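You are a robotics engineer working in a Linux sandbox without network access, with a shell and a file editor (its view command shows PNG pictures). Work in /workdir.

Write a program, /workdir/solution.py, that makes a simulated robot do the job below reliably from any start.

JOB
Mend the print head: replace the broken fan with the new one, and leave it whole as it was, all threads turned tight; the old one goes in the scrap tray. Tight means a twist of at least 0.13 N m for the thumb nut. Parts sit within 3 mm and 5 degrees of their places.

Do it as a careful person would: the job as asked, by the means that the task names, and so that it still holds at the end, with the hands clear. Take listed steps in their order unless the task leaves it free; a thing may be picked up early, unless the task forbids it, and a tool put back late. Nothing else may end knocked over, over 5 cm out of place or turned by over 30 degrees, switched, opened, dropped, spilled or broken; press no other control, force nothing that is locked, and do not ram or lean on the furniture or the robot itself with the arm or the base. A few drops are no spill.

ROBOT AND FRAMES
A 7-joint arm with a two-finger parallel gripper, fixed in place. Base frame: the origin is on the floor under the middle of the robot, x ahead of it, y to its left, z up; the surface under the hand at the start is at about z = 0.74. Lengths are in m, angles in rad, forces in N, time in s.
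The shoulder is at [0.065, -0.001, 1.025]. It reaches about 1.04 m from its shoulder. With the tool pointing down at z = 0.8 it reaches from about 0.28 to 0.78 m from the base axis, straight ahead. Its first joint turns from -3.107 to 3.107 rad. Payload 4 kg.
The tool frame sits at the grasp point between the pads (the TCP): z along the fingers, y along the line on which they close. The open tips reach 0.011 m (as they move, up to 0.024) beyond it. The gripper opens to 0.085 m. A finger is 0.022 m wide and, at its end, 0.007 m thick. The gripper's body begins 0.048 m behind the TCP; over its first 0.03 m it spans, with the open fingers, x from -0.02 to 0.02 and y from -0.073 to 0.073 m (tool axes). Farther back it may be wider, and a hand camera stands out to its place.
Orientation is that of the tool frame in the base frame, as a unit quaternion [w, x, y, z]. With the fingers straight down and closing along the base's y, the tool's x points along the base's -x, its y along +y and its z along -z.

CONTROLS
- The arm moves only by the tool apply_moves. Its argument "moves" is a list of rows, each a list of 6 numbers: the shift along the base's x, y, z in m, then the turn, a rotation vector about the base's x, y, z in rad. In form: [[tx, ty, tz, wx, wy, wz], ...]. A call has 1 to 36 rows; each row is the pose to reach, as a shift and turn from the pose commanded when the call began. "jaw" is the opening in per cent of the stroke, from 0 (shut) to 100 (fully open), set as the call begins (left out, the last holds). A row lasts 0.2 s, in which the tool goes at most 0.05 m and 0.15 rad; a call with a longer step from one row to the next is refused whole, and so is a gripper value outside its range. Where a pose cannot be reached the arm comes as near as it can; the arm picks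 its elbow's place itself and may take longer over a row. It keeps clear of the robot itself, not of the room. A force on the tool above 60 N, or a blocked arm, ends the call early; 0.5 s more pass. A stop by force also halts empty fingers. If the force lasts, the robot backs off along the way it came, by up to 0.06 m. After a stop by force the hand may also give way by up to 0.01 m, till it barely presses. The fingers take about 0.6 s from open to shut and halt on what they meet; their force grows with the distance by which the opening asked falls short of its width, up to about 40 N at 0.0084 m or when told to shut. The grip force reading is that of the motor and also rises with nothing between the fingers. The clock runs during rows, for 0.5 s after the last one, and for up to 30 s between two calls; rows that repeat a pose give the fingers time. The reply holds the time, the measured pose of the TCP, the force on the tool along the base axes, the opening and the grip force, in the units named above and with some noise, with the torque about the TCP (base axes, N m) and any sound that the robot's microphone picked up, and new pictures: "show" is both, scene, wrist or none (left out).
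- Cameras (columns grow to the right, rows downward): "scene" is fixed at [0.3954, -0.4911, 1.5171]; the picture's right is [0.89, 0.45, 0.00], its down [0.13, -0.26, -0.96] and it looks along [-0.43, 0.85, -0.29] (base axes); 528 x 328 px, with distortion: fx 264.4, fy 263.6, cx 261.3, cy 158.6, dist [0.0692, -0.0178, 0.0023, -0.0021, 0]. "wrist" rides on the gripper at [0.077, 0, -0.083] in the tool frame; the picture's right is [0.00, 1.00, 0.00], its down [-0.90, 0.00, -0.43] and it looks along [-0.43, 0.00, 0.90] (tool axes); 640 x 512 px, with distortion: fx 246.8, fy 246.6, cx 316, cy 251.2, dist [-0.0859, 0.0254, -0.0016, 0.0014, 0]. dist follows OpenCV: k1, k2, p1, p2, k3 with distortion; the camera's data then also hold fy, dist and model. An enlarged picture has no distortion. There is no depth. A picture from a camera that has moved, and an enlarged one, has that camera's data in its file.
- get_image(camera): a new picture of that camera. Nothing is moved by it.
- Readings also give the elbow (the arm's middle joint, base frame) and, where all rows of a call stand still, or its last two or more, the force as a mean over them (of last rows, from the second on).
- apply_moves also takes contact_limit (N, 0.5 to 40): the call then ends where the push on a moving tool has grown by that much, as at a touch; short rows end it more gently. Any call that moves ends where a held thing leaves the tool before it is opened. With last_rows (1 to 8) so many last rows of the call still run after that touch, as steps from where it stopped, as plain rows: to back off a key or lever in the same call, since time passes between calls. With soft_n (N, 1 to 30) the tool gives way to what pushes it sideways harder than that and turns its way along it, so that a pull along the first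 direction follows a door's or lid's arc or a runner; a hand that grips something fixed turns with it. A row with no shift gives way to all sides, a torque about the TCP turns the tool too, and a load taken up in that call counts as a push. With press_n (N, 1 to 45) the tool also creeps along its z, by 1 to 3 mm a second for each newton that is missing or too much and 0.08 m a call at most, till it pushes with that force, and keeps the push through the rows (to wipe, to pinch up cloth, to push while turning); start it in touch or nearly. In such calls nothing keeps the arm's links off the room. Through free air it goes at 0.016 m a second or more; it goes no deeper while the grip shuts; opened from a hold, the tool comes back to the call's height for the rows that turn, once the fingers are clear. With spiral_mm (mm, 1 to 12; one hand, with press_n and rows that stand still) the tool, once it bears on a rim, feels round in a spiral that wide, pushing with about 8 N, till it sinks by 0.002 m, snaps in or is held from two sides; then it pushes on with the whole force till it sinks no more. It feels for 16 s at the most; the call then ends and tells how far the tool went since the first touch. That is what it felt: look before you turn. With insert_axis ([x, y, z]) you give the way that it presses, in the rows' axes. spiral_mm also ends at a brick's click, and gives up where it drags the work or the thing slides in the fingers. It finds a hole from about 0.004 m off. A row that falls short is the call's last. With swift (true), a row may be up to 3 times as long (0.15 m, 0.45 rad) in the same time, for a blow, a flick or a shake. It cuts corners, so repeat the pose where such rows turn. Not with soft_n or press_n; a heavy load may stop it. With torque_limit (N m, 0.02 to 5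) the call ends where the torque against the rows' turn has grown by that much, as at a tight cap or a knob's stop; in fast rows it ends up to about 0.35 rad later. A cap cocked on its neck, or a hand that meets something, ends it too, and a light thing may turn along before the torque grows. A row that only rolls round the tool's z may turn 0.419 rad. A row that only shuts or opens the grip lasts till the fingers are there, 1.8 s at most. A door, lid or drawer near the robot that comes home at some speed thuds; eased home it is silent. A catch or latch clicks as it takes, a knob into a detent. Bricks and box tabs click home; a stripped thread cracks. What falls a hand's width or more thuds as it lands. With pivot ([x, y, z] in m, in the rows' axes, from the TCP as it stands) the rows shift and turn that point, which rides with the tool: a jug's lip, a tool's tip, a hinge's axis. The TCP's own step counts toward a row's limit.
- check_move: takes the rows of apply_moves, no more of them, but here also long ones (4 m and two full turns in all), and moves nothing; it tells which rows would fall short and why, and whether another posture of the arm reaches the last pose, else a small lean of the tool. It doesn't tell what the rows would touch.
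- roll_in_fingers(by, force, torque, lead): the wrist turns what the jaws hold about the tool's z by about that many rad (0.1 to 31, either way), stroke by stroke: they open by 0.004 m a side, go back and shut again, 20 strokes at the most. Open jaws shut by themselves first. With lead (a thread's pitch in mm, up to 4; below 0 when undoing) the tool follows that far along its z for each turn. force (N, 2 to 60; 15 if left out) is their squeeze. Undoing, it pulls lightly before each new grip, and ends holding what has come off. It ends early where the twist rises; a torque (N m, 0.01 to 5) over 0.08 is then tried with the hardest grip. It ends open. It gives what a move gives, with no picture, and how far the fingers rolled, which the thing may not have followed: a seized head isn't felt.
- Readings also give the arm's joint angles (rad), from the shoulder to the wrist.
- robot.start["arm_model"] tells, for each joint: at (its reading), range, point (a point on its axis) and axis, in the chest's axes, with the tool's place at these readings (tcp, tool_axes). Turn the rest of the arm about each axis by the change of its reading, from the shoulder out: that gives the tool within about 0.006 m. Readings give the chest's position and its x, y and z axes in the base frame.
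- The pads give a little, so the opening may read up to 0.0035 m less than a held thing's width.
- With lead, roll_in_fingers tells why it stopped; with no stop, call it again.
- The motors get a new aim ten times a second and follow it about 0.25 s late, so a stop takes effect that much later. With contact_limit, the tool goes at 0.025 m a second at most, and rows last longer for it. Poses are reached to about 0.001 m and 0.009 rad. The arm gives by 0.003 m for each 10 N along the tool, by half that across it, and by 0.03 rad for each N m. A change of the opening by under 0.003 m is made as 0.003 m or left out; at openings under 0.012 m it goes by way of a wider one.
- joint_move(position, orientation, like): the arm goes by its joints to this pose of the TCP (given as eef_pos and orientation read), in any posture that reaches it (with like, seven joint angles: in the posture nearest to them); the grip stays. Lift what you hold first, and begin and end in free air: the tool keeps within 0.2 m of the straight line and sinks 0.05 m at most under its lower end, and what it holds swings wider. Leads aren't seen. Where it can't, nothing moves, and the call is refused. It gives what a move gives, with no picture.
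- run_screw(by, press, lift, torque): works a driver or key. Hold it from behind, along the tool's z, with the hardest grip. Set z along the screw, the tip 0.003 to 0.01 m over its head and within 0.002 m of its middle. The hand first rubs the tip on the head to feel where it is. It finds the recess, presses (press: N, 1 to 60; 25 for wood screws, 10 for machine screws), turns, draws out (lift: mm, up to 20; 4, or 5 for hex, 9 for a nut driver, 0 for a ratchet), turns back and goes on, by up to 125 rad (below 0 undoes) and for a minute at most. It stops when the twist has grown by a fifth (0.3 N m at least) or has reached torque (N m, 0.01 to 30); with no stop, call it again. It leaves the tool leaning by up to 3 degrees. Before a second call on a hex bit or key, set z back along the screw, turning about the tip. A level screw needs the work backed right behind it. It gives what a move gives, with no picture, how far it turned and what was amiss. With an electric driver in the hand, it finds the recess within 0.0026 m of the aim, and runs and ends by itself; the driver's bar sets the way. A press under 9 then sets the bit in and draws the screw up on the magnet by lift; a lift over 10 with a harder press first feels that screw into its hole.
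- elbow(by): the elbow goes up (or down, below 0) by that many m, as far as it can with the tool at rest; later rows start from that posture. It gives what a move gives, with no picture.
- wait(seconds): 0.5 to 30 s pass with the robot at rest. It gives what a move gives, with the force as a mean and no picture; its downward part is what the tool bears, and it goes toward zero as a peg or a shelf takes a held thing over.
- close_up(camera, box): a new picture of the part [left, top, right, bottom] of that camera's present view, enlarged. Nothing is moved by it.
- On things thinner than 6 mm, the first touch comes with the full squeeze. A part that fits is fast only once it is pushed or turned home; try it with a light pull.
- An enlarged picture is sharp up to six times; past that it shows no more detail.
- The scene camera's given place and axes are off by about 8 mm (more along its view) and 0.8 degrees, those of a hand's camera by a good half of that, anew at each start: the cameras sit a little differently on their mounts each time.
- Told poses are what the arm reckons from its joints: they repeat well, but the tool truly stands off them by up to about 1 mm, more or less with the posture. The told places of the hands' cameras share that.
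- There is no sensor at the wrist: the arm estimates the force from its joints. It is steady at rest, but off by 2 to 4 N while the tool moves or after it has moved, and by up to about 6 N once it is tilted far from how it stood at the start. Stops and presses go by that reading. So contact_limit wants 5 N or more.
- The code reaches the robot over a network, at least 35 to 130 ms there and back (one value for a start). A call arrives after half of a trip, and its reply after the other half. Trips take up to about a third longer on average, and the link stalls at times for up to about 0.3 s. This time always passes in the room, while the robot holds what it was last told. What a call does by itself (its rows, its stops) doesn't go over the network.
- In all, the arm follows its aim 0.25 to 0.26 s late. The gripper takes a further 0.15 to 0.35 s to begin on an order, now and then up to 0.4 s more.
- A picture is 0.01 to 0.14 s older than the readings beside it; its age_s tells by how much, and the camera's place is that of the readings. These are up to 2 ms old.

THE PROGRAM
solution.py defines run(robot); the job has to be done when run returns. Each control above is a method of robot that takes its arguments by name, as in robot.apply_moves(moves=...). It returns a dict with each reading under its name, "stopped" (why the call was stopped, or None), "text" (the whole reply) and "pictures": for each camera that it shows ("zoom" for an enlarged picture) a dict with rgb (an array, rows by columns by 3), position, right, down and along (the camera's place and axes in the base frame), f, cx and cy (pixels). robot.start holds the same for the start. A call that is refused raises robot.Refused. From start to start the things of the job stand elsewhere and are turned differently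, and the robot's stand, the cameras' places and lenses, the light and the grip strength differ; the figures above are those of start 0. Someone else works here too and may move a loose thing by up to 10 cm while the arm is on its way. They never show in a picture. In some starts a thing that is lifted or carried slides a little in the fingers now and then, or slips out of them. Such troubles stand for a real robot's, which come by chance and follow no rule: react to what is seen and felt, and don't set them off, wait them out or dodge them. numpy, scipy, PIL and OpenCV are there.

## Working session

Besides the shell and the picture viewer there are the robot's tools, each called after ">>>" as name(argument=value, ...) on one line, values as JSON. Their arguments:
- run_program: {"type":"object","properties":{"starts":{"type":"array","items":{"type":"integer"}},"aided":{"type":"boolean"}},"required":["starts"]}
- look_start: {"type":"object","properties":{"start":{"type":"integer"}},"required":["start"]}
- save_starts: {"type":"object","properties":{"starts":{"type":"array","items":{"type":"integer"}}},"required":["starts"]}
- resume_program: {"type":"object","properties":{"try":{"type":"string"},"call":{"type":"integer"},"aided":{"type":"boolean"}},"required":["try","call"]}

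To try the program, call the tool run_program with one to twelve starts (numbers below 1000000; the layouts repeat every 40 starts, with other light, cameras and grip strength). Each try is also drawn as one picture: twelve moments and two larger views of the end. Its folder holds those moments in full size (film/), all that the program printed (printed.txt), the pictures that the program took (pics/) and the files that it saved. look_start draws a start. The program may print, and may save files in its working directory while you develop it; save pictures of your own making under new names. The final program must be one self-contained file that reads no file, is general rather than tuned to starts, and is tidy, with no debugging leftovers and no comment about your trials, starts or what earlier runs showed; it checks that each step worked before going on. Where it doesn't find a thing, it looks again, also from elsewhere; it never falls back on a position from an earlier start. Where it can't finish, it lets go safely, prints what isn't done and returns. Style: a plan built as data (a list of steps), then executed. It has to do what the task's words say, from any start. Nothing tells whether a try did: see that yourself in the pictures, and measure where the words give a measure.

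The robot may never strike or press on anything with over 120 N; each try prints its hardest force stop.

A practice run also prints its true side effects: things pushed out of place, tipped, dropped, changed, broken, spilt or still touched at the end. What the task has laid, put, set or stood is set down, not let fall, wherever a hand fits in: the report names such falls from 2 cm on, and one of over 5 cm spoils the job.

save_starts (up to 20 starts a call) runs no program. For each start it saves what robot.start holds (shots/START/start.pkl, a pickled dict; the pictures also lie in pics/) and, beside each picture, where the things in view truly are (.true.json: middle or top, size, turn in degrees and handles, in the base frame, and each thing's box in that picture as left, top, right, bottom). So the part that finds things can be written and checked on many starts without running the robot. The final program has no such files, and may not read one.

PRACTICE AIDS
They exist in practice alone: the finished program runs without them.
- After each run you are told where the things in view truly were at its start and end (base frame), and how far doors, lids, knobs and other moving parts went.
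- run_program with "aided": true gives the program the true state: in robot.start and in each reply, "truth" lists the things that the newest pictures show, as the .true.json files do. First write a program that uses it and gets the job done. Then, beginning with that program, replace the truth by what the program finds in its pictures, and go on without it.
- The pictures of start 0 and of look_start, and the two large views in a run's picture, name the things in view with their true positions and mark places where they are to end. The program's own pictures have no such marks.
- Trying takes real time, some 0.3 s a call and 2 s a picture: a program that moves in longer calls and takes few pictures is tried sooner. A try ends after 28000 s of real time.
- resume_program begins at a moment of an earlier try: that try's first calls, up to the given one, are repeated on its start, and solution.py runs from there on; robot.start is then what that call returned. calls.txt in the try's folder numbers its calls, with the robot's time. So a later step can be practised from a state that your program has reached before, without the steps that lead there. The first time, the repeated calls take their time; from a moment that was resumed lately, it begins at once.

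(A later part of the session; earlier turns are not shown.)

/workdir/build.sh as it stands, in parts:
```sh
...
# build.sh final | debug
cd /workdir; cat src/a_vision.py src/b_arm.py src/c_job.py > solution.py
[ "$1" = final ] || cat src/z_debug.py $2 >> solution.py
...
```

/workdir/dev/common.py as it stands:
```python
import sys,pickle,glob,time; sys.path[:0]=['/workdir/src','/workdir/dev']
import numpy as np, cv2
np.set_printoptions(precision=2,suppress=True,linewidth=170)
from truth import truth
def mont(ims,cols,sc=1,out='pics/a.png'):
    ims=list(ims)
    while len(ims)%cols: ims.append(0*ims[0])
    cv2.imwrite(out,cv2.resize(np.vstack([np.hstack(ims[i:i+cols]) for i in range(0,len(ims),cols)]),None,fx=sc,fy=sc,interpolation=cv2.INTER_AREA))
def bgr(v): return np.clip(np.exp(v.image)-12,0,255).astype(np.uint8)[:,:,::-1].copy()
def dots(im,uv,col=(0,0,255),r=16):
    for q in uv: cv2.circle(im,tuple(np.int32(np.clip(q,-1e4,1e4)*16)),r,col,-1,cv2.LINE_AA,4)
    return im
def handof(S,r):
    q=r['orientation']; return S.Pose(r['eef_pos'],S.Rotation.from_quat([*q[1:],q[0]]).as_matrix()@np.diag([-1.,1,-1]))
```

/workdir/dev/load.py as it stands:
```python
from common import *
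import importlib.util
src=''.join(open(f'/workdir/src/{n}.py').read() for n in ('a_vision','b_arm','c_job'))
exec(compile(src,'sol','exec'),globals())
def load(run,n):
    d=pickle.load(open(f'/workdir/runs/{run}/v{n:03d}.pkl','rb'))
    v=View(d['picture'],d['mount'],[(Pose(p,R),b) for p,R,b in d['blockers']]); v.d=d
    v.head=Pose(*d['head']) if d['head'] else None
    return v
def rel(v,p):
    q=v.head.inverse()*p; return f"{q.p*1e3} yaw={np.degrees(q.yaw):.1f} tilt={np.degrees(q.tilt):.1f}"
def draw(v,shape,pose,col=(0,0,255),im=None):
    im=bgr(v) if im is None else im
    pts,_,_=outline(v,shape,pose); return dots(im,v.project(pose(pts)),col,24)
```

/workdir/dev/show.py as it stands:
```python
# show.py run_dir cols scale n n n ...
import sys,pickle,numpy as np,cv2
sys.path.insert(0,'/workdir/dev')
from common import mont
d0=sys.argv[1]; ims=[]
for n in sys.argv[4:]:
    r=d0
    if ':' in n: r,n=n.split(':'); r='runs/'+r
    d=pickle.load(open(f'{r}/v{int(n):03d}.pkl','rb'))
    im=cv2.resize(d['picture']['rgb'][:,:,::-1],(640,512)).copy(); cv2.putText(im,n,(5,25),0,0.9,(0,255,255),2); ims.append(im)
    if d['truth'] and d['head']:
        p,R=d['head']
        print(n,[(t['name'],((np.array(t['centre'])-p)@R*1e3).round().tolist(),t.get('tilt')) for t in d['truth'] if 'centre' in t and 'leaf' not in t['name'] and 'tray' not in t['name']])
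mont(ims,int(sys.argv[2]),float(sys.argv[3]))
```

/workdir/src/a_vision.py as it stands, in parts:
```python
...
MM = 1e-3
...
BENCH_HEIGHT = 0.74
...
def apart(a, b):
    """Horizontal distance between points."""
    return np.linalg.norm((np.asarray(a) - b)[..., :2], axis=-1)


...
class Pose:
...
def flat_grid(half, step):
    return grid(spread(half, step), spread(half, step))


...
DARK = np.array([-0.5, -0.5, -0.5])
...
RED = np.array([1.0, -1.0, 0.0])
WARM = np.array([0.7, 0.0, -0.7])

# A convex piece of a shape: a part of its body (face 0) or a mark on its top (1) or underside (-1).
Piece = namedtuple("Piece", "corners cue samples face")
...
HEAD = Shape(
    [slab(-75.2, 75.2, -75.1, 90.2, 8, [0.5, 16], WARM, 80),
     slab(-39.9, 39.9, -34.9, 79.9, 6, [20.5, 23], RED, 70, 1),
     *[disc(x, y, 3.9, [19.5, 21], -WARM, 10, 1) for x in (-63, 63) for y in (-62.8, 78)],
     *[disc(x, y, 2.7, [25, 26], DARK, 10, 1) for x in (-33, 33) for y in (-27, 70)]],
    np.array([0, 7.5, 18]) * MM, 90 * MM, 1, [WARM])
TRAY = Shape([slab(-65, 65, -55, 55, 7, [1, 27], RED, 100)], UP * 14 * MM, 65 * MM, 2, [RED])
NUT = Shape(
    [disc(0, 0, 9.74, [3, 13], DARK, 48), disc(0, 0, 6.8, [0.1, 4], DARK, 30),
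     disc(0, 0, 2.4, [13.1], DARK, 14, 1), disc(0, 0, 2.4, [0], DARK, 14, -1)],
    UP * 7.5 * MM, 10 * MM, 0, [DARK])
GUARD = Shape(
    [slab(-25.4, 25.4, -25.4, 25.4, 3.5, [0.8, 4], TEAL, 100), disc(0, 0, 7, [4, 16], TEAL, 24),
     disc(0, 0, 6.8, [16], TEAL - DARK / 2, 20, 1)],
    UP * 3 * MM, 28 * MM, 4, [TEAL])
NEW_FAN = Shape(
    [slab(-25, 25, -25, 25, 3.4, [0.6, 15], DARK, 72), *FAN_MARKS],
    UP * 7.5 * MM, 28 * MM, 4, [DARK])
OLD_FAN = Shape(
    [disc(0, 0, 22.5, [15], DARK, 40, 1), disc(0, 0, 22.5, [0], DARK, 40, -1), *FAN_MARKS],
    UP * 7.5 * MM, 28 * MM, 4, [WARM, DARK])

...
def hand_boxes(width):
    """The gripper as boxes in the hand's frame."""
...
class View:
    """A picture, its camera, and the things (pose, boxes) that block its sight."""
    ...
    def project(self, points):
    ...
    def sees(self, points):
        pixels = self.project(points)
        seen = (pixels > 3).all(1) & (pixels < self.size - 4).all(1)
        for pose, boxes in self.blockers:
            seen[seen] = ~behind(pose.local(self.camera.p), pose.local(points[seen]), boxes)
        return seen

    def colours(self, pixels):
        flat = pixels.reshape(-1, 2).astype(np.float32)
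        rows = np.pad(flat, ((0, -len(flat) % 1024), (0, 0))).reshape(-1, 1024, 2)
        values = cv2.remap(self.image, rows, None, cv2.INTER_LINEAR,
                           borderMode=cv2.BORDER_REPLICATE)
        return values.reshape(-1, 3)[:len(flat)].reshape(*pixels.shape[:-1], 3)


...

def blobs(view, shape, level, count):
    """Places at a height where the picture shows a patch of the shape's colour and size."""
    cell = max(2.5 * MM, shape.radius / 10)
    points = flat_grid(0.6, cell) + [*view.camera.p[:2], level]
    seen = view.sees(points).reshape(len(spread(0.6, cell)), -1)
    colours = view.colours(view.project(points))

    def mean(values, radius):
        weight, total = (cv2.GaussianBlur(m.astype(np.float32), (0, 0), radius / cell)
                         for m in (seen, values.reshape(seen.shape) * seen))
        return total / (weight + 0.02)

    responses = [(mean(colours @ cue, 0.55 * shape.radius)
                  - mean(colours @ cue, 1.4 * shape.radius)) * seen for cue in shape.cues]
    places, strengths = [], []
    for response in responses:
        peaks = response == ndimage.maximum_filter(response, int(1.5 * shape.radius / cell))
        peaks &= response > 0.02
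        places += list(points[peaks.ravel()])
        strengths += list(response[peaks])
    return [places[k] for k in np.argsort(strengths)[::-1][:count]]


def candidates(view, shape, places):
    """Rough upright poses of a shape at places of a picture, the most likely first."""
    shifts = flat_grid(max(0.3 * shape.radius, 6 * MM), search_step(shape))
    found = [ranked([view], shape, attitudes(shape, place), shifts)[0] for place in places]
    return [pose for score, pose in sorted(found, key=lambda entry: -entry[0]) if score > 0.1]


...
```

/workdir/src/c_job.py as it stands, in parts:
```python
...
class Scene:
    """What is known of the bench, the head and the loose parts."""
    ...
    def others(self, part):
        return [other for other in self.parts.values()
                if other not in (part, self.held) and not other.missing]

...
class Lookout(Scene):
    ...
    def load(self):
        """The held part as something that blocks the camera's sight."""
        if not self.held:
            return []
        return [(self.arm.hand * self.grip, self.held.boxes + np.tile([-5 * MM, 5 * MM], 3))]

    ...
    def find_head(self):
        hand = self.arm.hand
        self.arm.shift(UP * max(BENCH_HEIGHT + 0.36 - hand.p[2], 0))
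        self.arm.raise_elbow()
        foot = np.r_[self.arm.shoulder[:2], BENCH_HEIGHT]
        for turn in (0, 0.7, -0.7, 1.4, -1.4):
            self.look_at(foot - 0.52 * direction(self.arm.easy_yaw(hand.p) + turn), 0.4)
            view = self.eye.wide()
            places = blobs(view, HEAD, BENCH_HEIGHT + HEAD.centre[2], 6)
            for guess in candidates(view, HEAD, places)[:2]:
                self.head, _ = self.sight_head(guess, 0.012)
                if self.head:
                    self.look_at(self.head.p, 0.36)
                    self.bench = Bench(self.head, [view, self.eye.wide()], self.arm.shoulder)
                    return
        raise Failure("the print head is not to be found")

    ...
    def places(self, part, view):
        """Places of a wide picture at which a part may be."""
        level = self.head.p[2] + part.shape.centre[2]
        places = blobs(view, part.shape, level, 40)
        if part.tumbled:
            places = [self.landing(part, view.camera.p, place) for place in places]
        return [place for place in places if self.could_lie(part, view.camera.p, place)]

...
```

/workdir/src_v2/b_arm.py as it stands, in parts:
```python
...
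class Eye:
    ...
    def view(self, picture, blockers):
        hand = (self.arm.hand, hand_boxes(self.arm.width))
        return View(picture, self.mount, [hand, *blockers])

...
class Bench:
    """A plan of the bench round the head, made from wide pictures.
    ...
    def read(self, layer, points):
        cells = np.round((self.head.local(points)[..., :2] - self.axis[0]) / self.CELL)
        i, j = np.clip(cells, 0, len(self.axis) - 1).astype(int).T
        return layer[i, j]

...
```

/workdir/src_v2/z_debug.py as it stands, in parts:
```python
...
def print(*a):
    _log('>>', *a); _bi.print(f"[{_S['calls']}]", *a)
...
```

```bash
cd /workdir && python3 - <<'EOF'
def sub(path,a,b):
    t=open(path).read(); assert t.count(a)==1,(a,t.count(a)); open(path,'w').write(t.replace(a,b))
V,A,J='src/a_vision.py','src/b_arm.py','src/c_job.py'
sub(V,"WARM = np.array([0.7, 0.0, -0.7])\n","WARM = np.array([0.7, 0.0, -0.7])\nBEIGE = np.array([-0.4, 1.9, -1.5])\n")
sub(V,"UP * 7.5 * MM, 28 * MM, 4, [WARM, DARK])","UP * 7.5 * MM, 28 * MM, 4, [BEIGE, DARK])")
sub(V,'''def blobs(view, shape, level, count):
    """Places at a height where the picture shows a patch of the shape's colour and size."""
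''','''def blobs(view, shape, level, ground):
    """Places at a height where a patch of a shape's colour and size stands out from the ground."""
''')
sub(V,"colours = view.colours(view.project(points))\n\n    def mean","colours = view.colours(view.project(points)) - ground\n\n    def mean")
sub(V,'''    responses = [(mean(colours @ cue, 0.55 * shape.radius)
                  - mean(colours @ cue, 1.4 * shape.radius)) * seen for cue in shape.cues]
    places, strengths = [], []
    for response in responses:
''','''    places, strengths = [], []
    for cue in shape.cues:
        excess = (colours @ cue).clip(0)
        response = (mean(excess, 0.55 * shape.radius) - mean(excess, 1.4 * shape.radius)) * seen
''')
sub(V,"np.argsort(strengths)[::-1][:count]]","np.argsort(strengths)[::-1][:60]]")
sub(J,"places = blobs(view, HEAD, BENCH_HEIGHT + HEAD.centre[2], 6)\n            for guess in candidates(view, HEAD, places)[:2]:",
 "ground = np.median(view.image, axis=(0, 1))\n            places = blobs(view, HEAD, BENCH_HEIGHT + HEAD.centre[2], ground)\n            for guess in candidates(view, HEAD, places[:6])[:2]:")
sub(J,"places = blobs(view, part.shape, level, 40)","places = blobs(view, part.shape, level, self.bench.mat)")
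EOF
cat > dev/t15.py <<'EOF'
from load import *
items=pickle.load(open('dev/wides.pkl','rb'))
names={'thumb nut':NUT,'fan guard':GUARD,'new fan':NEW_FAN,'broken fan':OLD_FAN,'scrap tray':TRAY}
stat={}
benches={}
for run,n in items:
    v=load(run,n)
    if not v.head:
        tr=[t for t in v.d['truth'] if t['name']=='broken fan']
        pl=blobs(v,HEAD,BENCH_HEIGHT+.018,np.median(v.image,axis=(0,1)))
        c=candidates(v,HEAD,pl[:6])
        print(run,n,'head',[round(apart(p.p,tr[0]['centre'])*1e3) for p in c[:2]] if tr else None); continue
    if run not in benches:
        w=[k for r,k in items if r==run][:4]; vs=[load(run,k) for k in w[2:4]]
        if len(vs)<2: continue
        benches[run]=Bench(vs[0].head,vs,np.array([.065,0,1.025]))
    if n%2 and run in('022_start1','022_start3','022_start5','022_start7') and n>70: continue
    sc=Scene(); sc.head=v.head; sc.bench=benches[run]
    for k,(p,R,miss) in v.d['parts'].items(): sc.parts[k].pose=Pose(p,R); sc.parts[k].missing=miss
    if v.d['held']: continue
    for key,part in sc.parts.items():
        if not part.missing: continue
        nm='thumb nut' if 'nut' in key else 'fan guard' if key=='guard' else key
        tr=[t for t in v.d['truth'] if t['name']==nm and ('centre' in t or 'top' in t)]
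        if nm=='thumb nut':
            o=[q for q in sc.others(part) if q.shape is NUT]
            tr=[t for t in tr if all(apart(t['centre'],q.pose.p)>.01 for q in o)]
        if not tr: continue
        c=np.array(tr[0].get('centre') or tr[0]['top'])
        if not v.sees(c[None])[0]: continue
        part.tumbled=part.pose is not None
        sc.__class__=Lookout
        pl=sc.places(part,v)
        s=(c-v.camera.p); s/=np.linalg.norm(s)
        e=[np.linalg.norm(np.cross(p-c,s))*1e3 for p in pl]
        lim=(0.3*part.shape.radius+4*MM)*1e3+3
        rank=next((k for k,x in enumerate(e) if x<lim),None)
        cd=candidates(v,part.shape,pl[:20])
        e2=[np.linalg.norm(np.cross(p(part.shape.centre)-c,s))*1e3 for p in cd]
        r2=next((k for k,x in enumerate(e2) if x<lim),None)
        print(run,n,key,'tilt',tr[0].get('tilt'),'of',len(pl),'rank',rank,'err',round(min(e+[999])),'| contrast rank',r2,round(min(e2+[999])))
EOF
python3 dev/t15.py
```

```text
020_start10 1 head [1, 394]
020_start10 3 front nut tilt 0 of 19 rank 4 err 2 | contrast rank 0 2
020_start10 3 rear nut tilt 0 of 19 rank 4 err 2 | contrast rank 0 2
020_start10 3 guard tilt 0 of 1 rank 0 err 4 | contrast rank 0 3
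020_start10 3 broken fan tilt 0 of 14 rank 5 err 14 | contrast rank 3 7
020_start10 3 new fan tilt 0 of 9 rank 0 err 5 | contrast rank 0 1
020_start10 3 scrap tray tilt None of 2 rank 0 err 17 | contrast rank 0 9
020_start10 10 new fan tilt 0 of 11 rank 0 err 7 | contrast rank 0 1
020_start10 10 scrap tray tilt None of 2 rank 0 err 15 | contrast rank 0 7
020_start10 58 rear nut tilt 90 of 35 rank 2 err 1 | contrast rank 0 4
020_start10 62 rear nut tilt 90 of 21 rank 2 err 1 | contrast rank 0 4
020_start2 1 head [0, 275]
020_start2 3 front nut tilt 0 of 29 rank 3 err 6 | contrast rank 0 5
020_start2 3 rear nut tilt 0 of 29 rank 3 err 6 | contrast rank 0 5
020_start2 3 guard tilt 0 of 1 rank None err 18 | contrast rank None 999
020_start2 3 broken fan tilt 0 of 20 rank None err 24 | contrast rank None 19
020_start2 3 new fan tilt 0 of 14 rank None err 16 | contrast rank 0 11
020_start2 3 scrap tray tilt None of 4 rank 0 err 19 | contrast rank 0 13
020_start2 10 new fan tilt 0 of 13 rank 0 err 10 | contrast rank 0 3
020_start2 10 scrap tray tilt None of 3 rank 0 err 19 | contrast rank 0 6
020_start2 19 rear nut tilt 90 of 38 rank 3 err 2 | contrast rank 0 2
020_start2 47 rear nut tilt 90 of 31 rank 0 err 1 | contrast rank 0 1
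020_start2 51 rear nut tilt 90 of 30 rank 0 err 2 | contrast rank 0 1
020_start2 61 rear nut tilt 90 of 28 rank 1 err 2 | contrast rank 0 1
020_start24 1 head [3, 297]
020_start24 3 front nut tilt 0 of 24 rank 5 err 6 | contrast rank 0 5
020_start24 3 rear nut tilt 0 of 24 rank 5 err 6 | contrast rank 0 5
020_start24 3 guard tilt 0 of 1 rank 0 err 5 | contrast rank 0 1
020_start24 3 broken fan tilt 0 of 20 rank 4 err 13 | contrast rank 2 10
020_start24 3 new fan tilt 0 of 11 rank 0 err 9 | contrast rank 0 6
020_start24 3 scrap tray tilt None of 3 rank 0 err 15 | contrast rank 0 5
020_start24 10 new fan tilt 0 of 13 rank 0 err 5 | contrast rank 0 2
020_start24 10 scrap tray tilt None of 4 rank 0 err 20 | contrast rank 0 5
020_start35 1 head [163]
020_start35 3 head [183]
020_start35 5 head [8, 165]Traceback (most recent call last):
  File "/workdir/dev/t15.py", line 16, in <module>
    benches[run]=Bench(vs[0].head,vs,np.array([.065,0,1.025]))
                 ~~~~~^^^^^^^^^^^^^^^^^^^^^^^^^^^^^^^^^^^^^^^^
  File "sol", line 676, in __init__
TypeError: 'NoneType' object is not callable
```

```bash
cd /workdir && python3 - <<'EOF'
t=open('dev/t15.py').read()
t=t.replace("w=[k for r,k in items if r==run][:4]; vs=[load(run,k) for k in w[2:4]]","w=[k for r,k in items if r==run and k>=n][:3]; vs=[load(run,k) for k in w[1:3]]")
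t=t.replace("    if v.d['held']: continue\n","    if v.d['held'] or not v.d['parts']: continue\n")
open('dev/t15.py','w').write(t)
EOF
python3 dev/t15.py | tail -n +14; python3 dev/show.py runs/020_start35 3 0.8 1 2 3 4 5 6
```

```text
020_start24 10 new fan tilt 0 of 13 rank 0 err 5 | contrast rank 0 2
020_start24 10 scrap tray tilt None of 4 rank 0 err 20 | contrast rank 0 5
020_start35 1 head [163]
020_start35 3 head [183]
020_start35 5 head [8, 165]
020_start35 14 new fan tilt 0 of 10 rank 0 err 12 | contrast rank 0 5
020_start35 14 scrap tray tilt None of 3 rank 0 err 11 | contrast rank 0 6
020_start36 1 head [3, 419]
020_start36 10 new fan tilt 0 of 10 rank 0 err 12 | contrast rank 0 5
020_start36 10 scrap tray tilt None of 2 rank 0 err 10 | contrast rank 0 7
020_start36 21 rear nut tilt 0 of 25 rank 2 err 2 | contrast rank 0 1
020_start9 1 head [6, 250]
020_start9 10 new fan tilt 0 of 14 rank 0 err 13 | contrast rank 0 8
020_start9 10 scrap tray tilt None of 3 rank 0 err 21 | contrast rank 0 7
020_start9 15 new fan tilt 0 of 12 rank 0 err 10 | contrast rank 0 2
022_start1 1 head [310, 38]
022_start1 4 head []
022_start1 5 head [3, 310]
022_start1 14 new fan tilt 0 of 14 rank 0 err 12 | contrast rank 0 6
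022_start1 14 scrap tray tilt None of 3 rank 0 err 16 | contrast rank 0 7
022_start1 19 front nut tilt 0 of 36 rank 5 err 1 | contrast rank 0 1
022_start1 31 rear nut tilt 0 of 31 rank 3 err 0 | contrast rank 0 0
022_start1 47 broken fan tilt 20 of 28 rank 14 err 4 | contrast rank 0 2
022_start1 65 broken fan tilt 0 of 26 rank 10 err 0 | contrast rank 0 0
022_start1 74 broken fan tilt 0 of 17 rank 11 err 1 | contrast rank 0 1
022_start1 96 broken fan tilt 0 of 25 rank 11 err 1 | contrast rank 0 1
022_start1 116 broken fan tilt 0 of 23 rank 11 err 5 | contrast rank 0 2
022_start1 158 broken fan tilt 0 of 21 rank 13 err 3 | contrast rank 0 1
022_start3 1 head [13, 328]
022_start3 10 new fan tilt 0 of 9 rank 0 err 12 | contrast rank 0 5
022_start3 10 scrap tray tilt None of 3 rank 0 err 23 | contrast rank 0 8
022_start3 19 rear nut tilt 0 of 34 rank 4 err 4 | contrast rank 0 1
022_start3 31 guard tilt 0 of 2 rank 0 err 4 | contrast rank 0 3
022_start3 45 broken fan tilt 0 of 31 rank 14 err 1 | contrast rank 0 2
022_start3 56 broken fan tilt 0 of 18 rank 11 err 3 | contrast rank 0 1
022_start3 67 broken fan tilt 0 of 20 rank 10 err 4 | contrast rank 0 2
022_start3 76 broken fan tilt 0 of 23 rank 10 err 3 | contrast rank 0 2
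022_start3 102 broken fan tilt 0 of 16 rank 9 err 5 | contrast rank 0 2
022_start3 142 broken fan tilt 0 of 17 rank 10 err 4 | contrast rank 0 2
022_start5 1 head [6, 237]
022_start5 10 new fan tilt 0 of 11 rank 0 err 12 | contrast rank 0 5
022_start5 10 scrap tray tilt None of 4 rank 0 err 16 | contrast rank 0 6
022_start5 15 front nut tilt 0 of 32 rank 6 err 1 | contrast rank 0 1
022_start5 35 guard tilt 178 of 2 rank 0 err 6 | contrast rank 0 2
022_start5 47 guard tilt 178 of 2 rank 0 err 5 | contrast rank 0 2
022_start5 61 guard tilt 180 of 1 rank 0 err 5 | contrast rank 0 0
022_start5 88 guard tilt 180 of 1 rank 0 err 3 | contrast rank 0 3
022_start5 290 guard tilt 180 of 1 rank 0 err 4 | contrast rank 0 1
022_start5 330 guard tilt 180 of 1 rank 0 err 4 | contrast rank 0 2
022_start5 384 guard tilt 180 of 1 rank 0 err 3 | contrast rank 0 1
022_start7 1 head [207, 20]
022_start7 10 new fan tilt 0 of 12 rank 0 err 11 | contrast rank 0 5
022_start7 10 scrap tray tilt None of 3 rank 0 err 16 | contrast rank 0 6
022_start7 15 front nut tilt 0 of 33 rank 4 err 2 | contrast rank 0 2
022_start7 29 rear nut tilt 0 of 28 rank 2 err 2 | contrast rank 0 3
022_start7 41 guard tilt 24 of 2 rank 0 err 0 | contrast rank 0 0
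022_start7 56 guard tilt 0 of 2 rank 0 err 4 | contrast rank 0 0
022_start7 59 broken fan tilt 0 of 29 rank 11 err 3 | contrast rank 0 1
022_start7 69 broken fan tilt 0 of 31 rank 11 err 3 | contrast rank 0 2
022_start8 1 head [2, 353]
022_start8 10 new fan tilt 0 of 12 rank 0 err 10 | contrast rank 0 3
022_start8 10 scrap tray tilt None of 4 rank 0 err 20 | contrast rank 0 8
022_start8 19 rear nut tilt 73 of 36 rank 1 err 1 | contrast rank 0 1
```

View /workdir/pics/a.png

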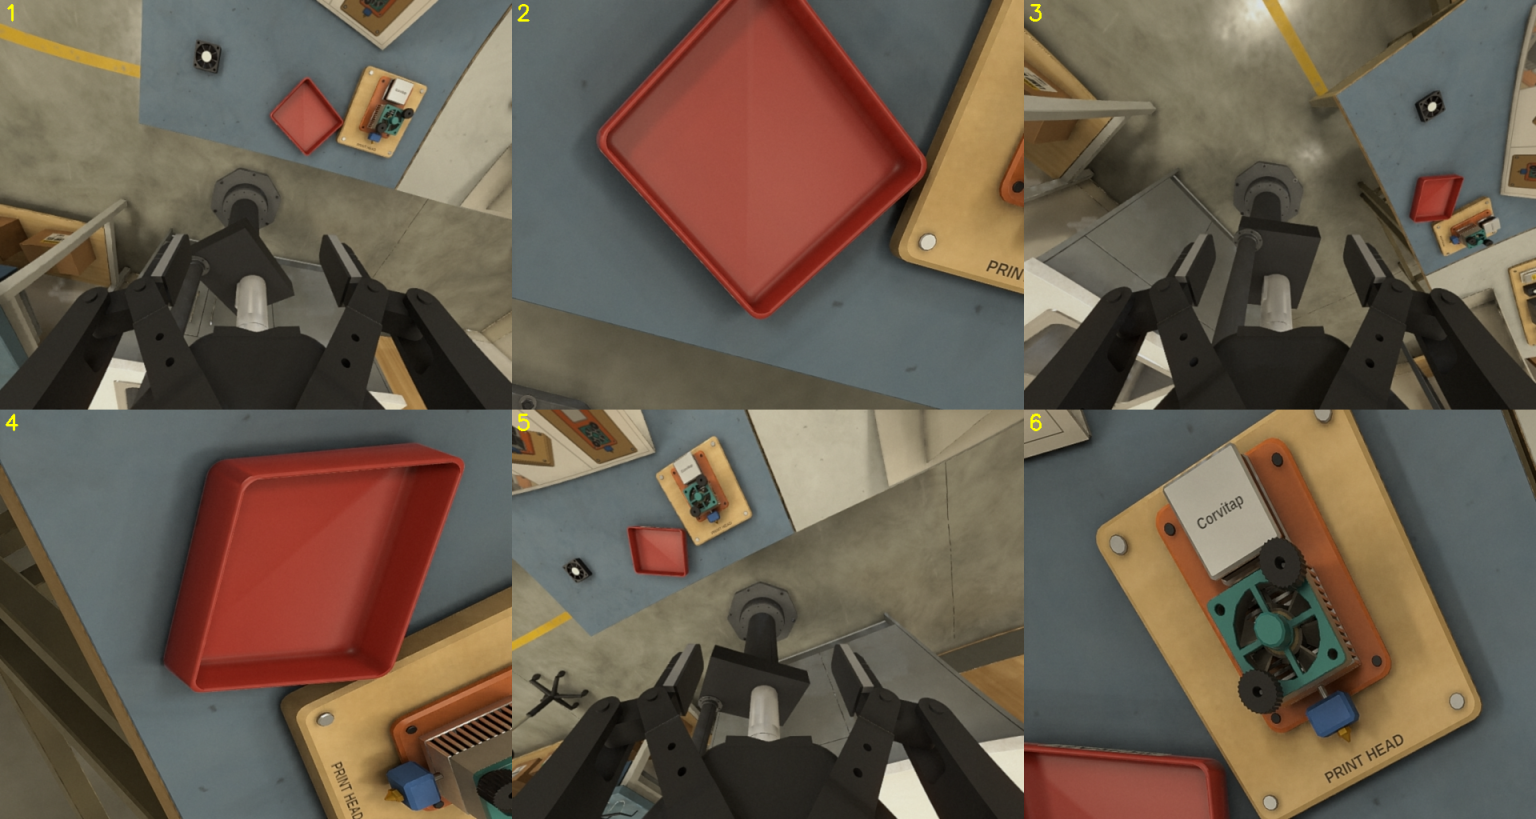

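```bash
cd /workdir && cat > dev/t16.py <<'EOF'
from load import *
import os,json
data=[]
for run in sorted(os.listdir('runs')):
    if run[:3] in ('019','020','022') and os.path.exists(f'runs/{run}/v001.pkl'):
        for n in (1,2,3,4,5):
            try: v=load(run,n)
            except Exception: continue
            if v.head or 'dist' not in v.d['picture']: continue
            tr=[t for t in v.d['truth'] or [] if t['name']=='broken fan']
            if tr: data.append((f'{run}:{n}',v,np.array(tr[0]['centre'])))
for s in range(40):
    d=pickle.load(open(f'shots/{s}/start.pkl','rb'))
    t=json.load(open(f'shots/{s}/pics/000_wrist.true.json')); t=t if isinstance(t,list) else t.get('things',t)
    tr=[e for e in t if e['name']=='broken fan']
    if not tr: continue
    q=d['orientation']; hand=Pose(d['eef_pos'],Rotation.from_quat([*q[1:],q[0]]).as_matrix()*[-1,1,-1])
    v=View(d['pictures']['wrist'],np.zeros(6),[(hand,hand_boxes(.085))]); c=np.array(tr[0].get('centre') or tr[0]['middle'])
    if v.sees(np.r_[c[:2],.76]+flat_grid(.08,.02)).mean()>.85: data.append((f's{s}',v,c))
print(len(data))
for cues in ([WARM],[BEIGE],[BEIGE,WARM]):
    H=HEAD._replace(cues=cues); out=[]
    for tag,v,c in data:
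        pl=blobs(v,H,BENCH_HEIGHT+.018,np.median(v.image,axis=(0,1)))
        e=[apart(p,c)*1e3 for p in pl]; k=int(np.argmin(e))
        cd=candidates(v,H,pl[:6]); e2=[round(apart(p.p,c)*1e3) for p in cd[:2]]
        out.append(f"{tag[-9:]}:{k},{e[k]:.0f},{e2[0] if e2 else None}"+(' !!' if not e2 or e2[0]>18 else ''))
    print(len(cues),sum('!!' in o for o in out),'; '.join(out))
EOF
python3 dev/t16.py
```

```text
50
1 9 _start2:1:2,28,1; start21:1:1,36,9; start33:1:1,26,4; start36:1:1,26,4; _start7:1:2,39,207 !!; _start9:1:2,19,6; start10:1:1,29,1; _start2:1:2,28,0; start24:1:1,26,3; start35:1:0,148,163 !!; start35:3:0,170,183 !!; start35:5:3,31,8; start36:1:1,26,3; _start9:1:2,19,6; _start1:1:2,44,310 !!; _start1:4:2,336,None !!; _start1:5:1,26,3; _start3:1:1,39,13; _start5:1:1,34,6; _start7:1:2,39,207 !!; _start8:1:1,36,2; s0:1,28,4; s3:1,19,8; s4:1,20,5; s5:1,32,5; s7:1,22,4; s8:0,28,8; s9:2,29,6; s10:1,31,344 !!; s11:1,18,2; s13:1,20,7; s14:1,32,5; s15:1,16,0; s18:1,9,9; s19:1,27,12; s21:1,19,13; s22:1,27,4; s23:1,31,10; s24:1,30,265 !!; s25:2,33,4; s26:2,28,12; s28:1,30,2; s29:3,26,8; s30:1,18,6; s33:2,20,4; s34:1,30,12; s35:0,163,184 !!; s36:0,26,7; s38:0,21,4; s39:0,26,7
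1 13 _start2:1:0,36,330 !!; start21:1:1,26,2; start33:1:2,37,403 !!; start36:1:1,33,15; _start7:1:1,27,6; _start9:1:3,29,7; start10:1:1,32,11; _start2:1:0,35,344 !!; start24:1:1,34,19 !!; start35:1:1,36,47 !!; start35:3:1,25,5; start35:5:2,29,10; start36:1:1,33,15; _start9:1:3,30,2; _start1:1:2,38,8; _start1:4:2,372,None !!; _start1:5:1,43,12; _start3:1:1,44,17; _start5:1:1,36,7; _start7:1:1,27,6; _start8:1:1,35,8; s0:2,29,43 !!; s3:1,32,34 !!; s4:0,20,5; s5:0,34,45 !!; s7:1,17,7; s8:1,26,6; s9:1,36,8; s10:3,39,3; s11:0,18,2; s13:2,15,1; s14:1,36,45 !!; s15:1,17,3; s18:0,18,8; s19:0,19,8; s21:1,27,11; s22:0,32,7; s23:0,23,7; s24:2,37,4; s25:0,25,4; s26:0,28,7; s28:0,31,43 !!; s29:1,25,5; s30:1,26,9; s33:1,18,6; s34:2,36,42 !!; s35:3,46,52 !!; s36:1,26,6; s38:0,22,6; s39:1,26,7
2 5 _start2:1:2,28,1; start21:1:3,26,9; start33:1:2,26,4; start36:1:2,26,4; _start7:1:4,27,6; _start9:1:4,19,6; start10:1:2,29,1; _start2:1:2,28,0; start24:1:2,26,3; start35:1:2,36,163 !!; start35:3:3,25,5; start35:5:5,29,10; start36:1:2,26,3; _start9:1:4,19,6; _start1:1:5,38,8; _start1:4:5,336,None !!; _start1:5:2,26,3; _start3:1:2,39,13; _start5:1:2,34,6; _start7:1:4,27,6; _start8:1:4,35,2; s0:1,28,4; s3:1,19,8; s4:1,20,5; s5:1,32,5; s7:2,17,4; s8:4,26,6; s9:3,29,8; s10:2,31,344 !!; s11:1,18,2; s13:4,15,7; s14:1,32,5; s15:1,16,3; s18:1,9,9; s19:2,19,8; s21:4,19,13; s22:1,27,4; s23:2,23,7; s24:1,30,265 !!; s25:3,25,4; s26:2,28,7; s28:1,30,2; s29:3,25,5; s30:1,18,6; s33:4,18,4; s34:2,30,12; s35:6,46,184 !!; s36:2,26,7; s38:0,21,4; s39:0,26,7
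```

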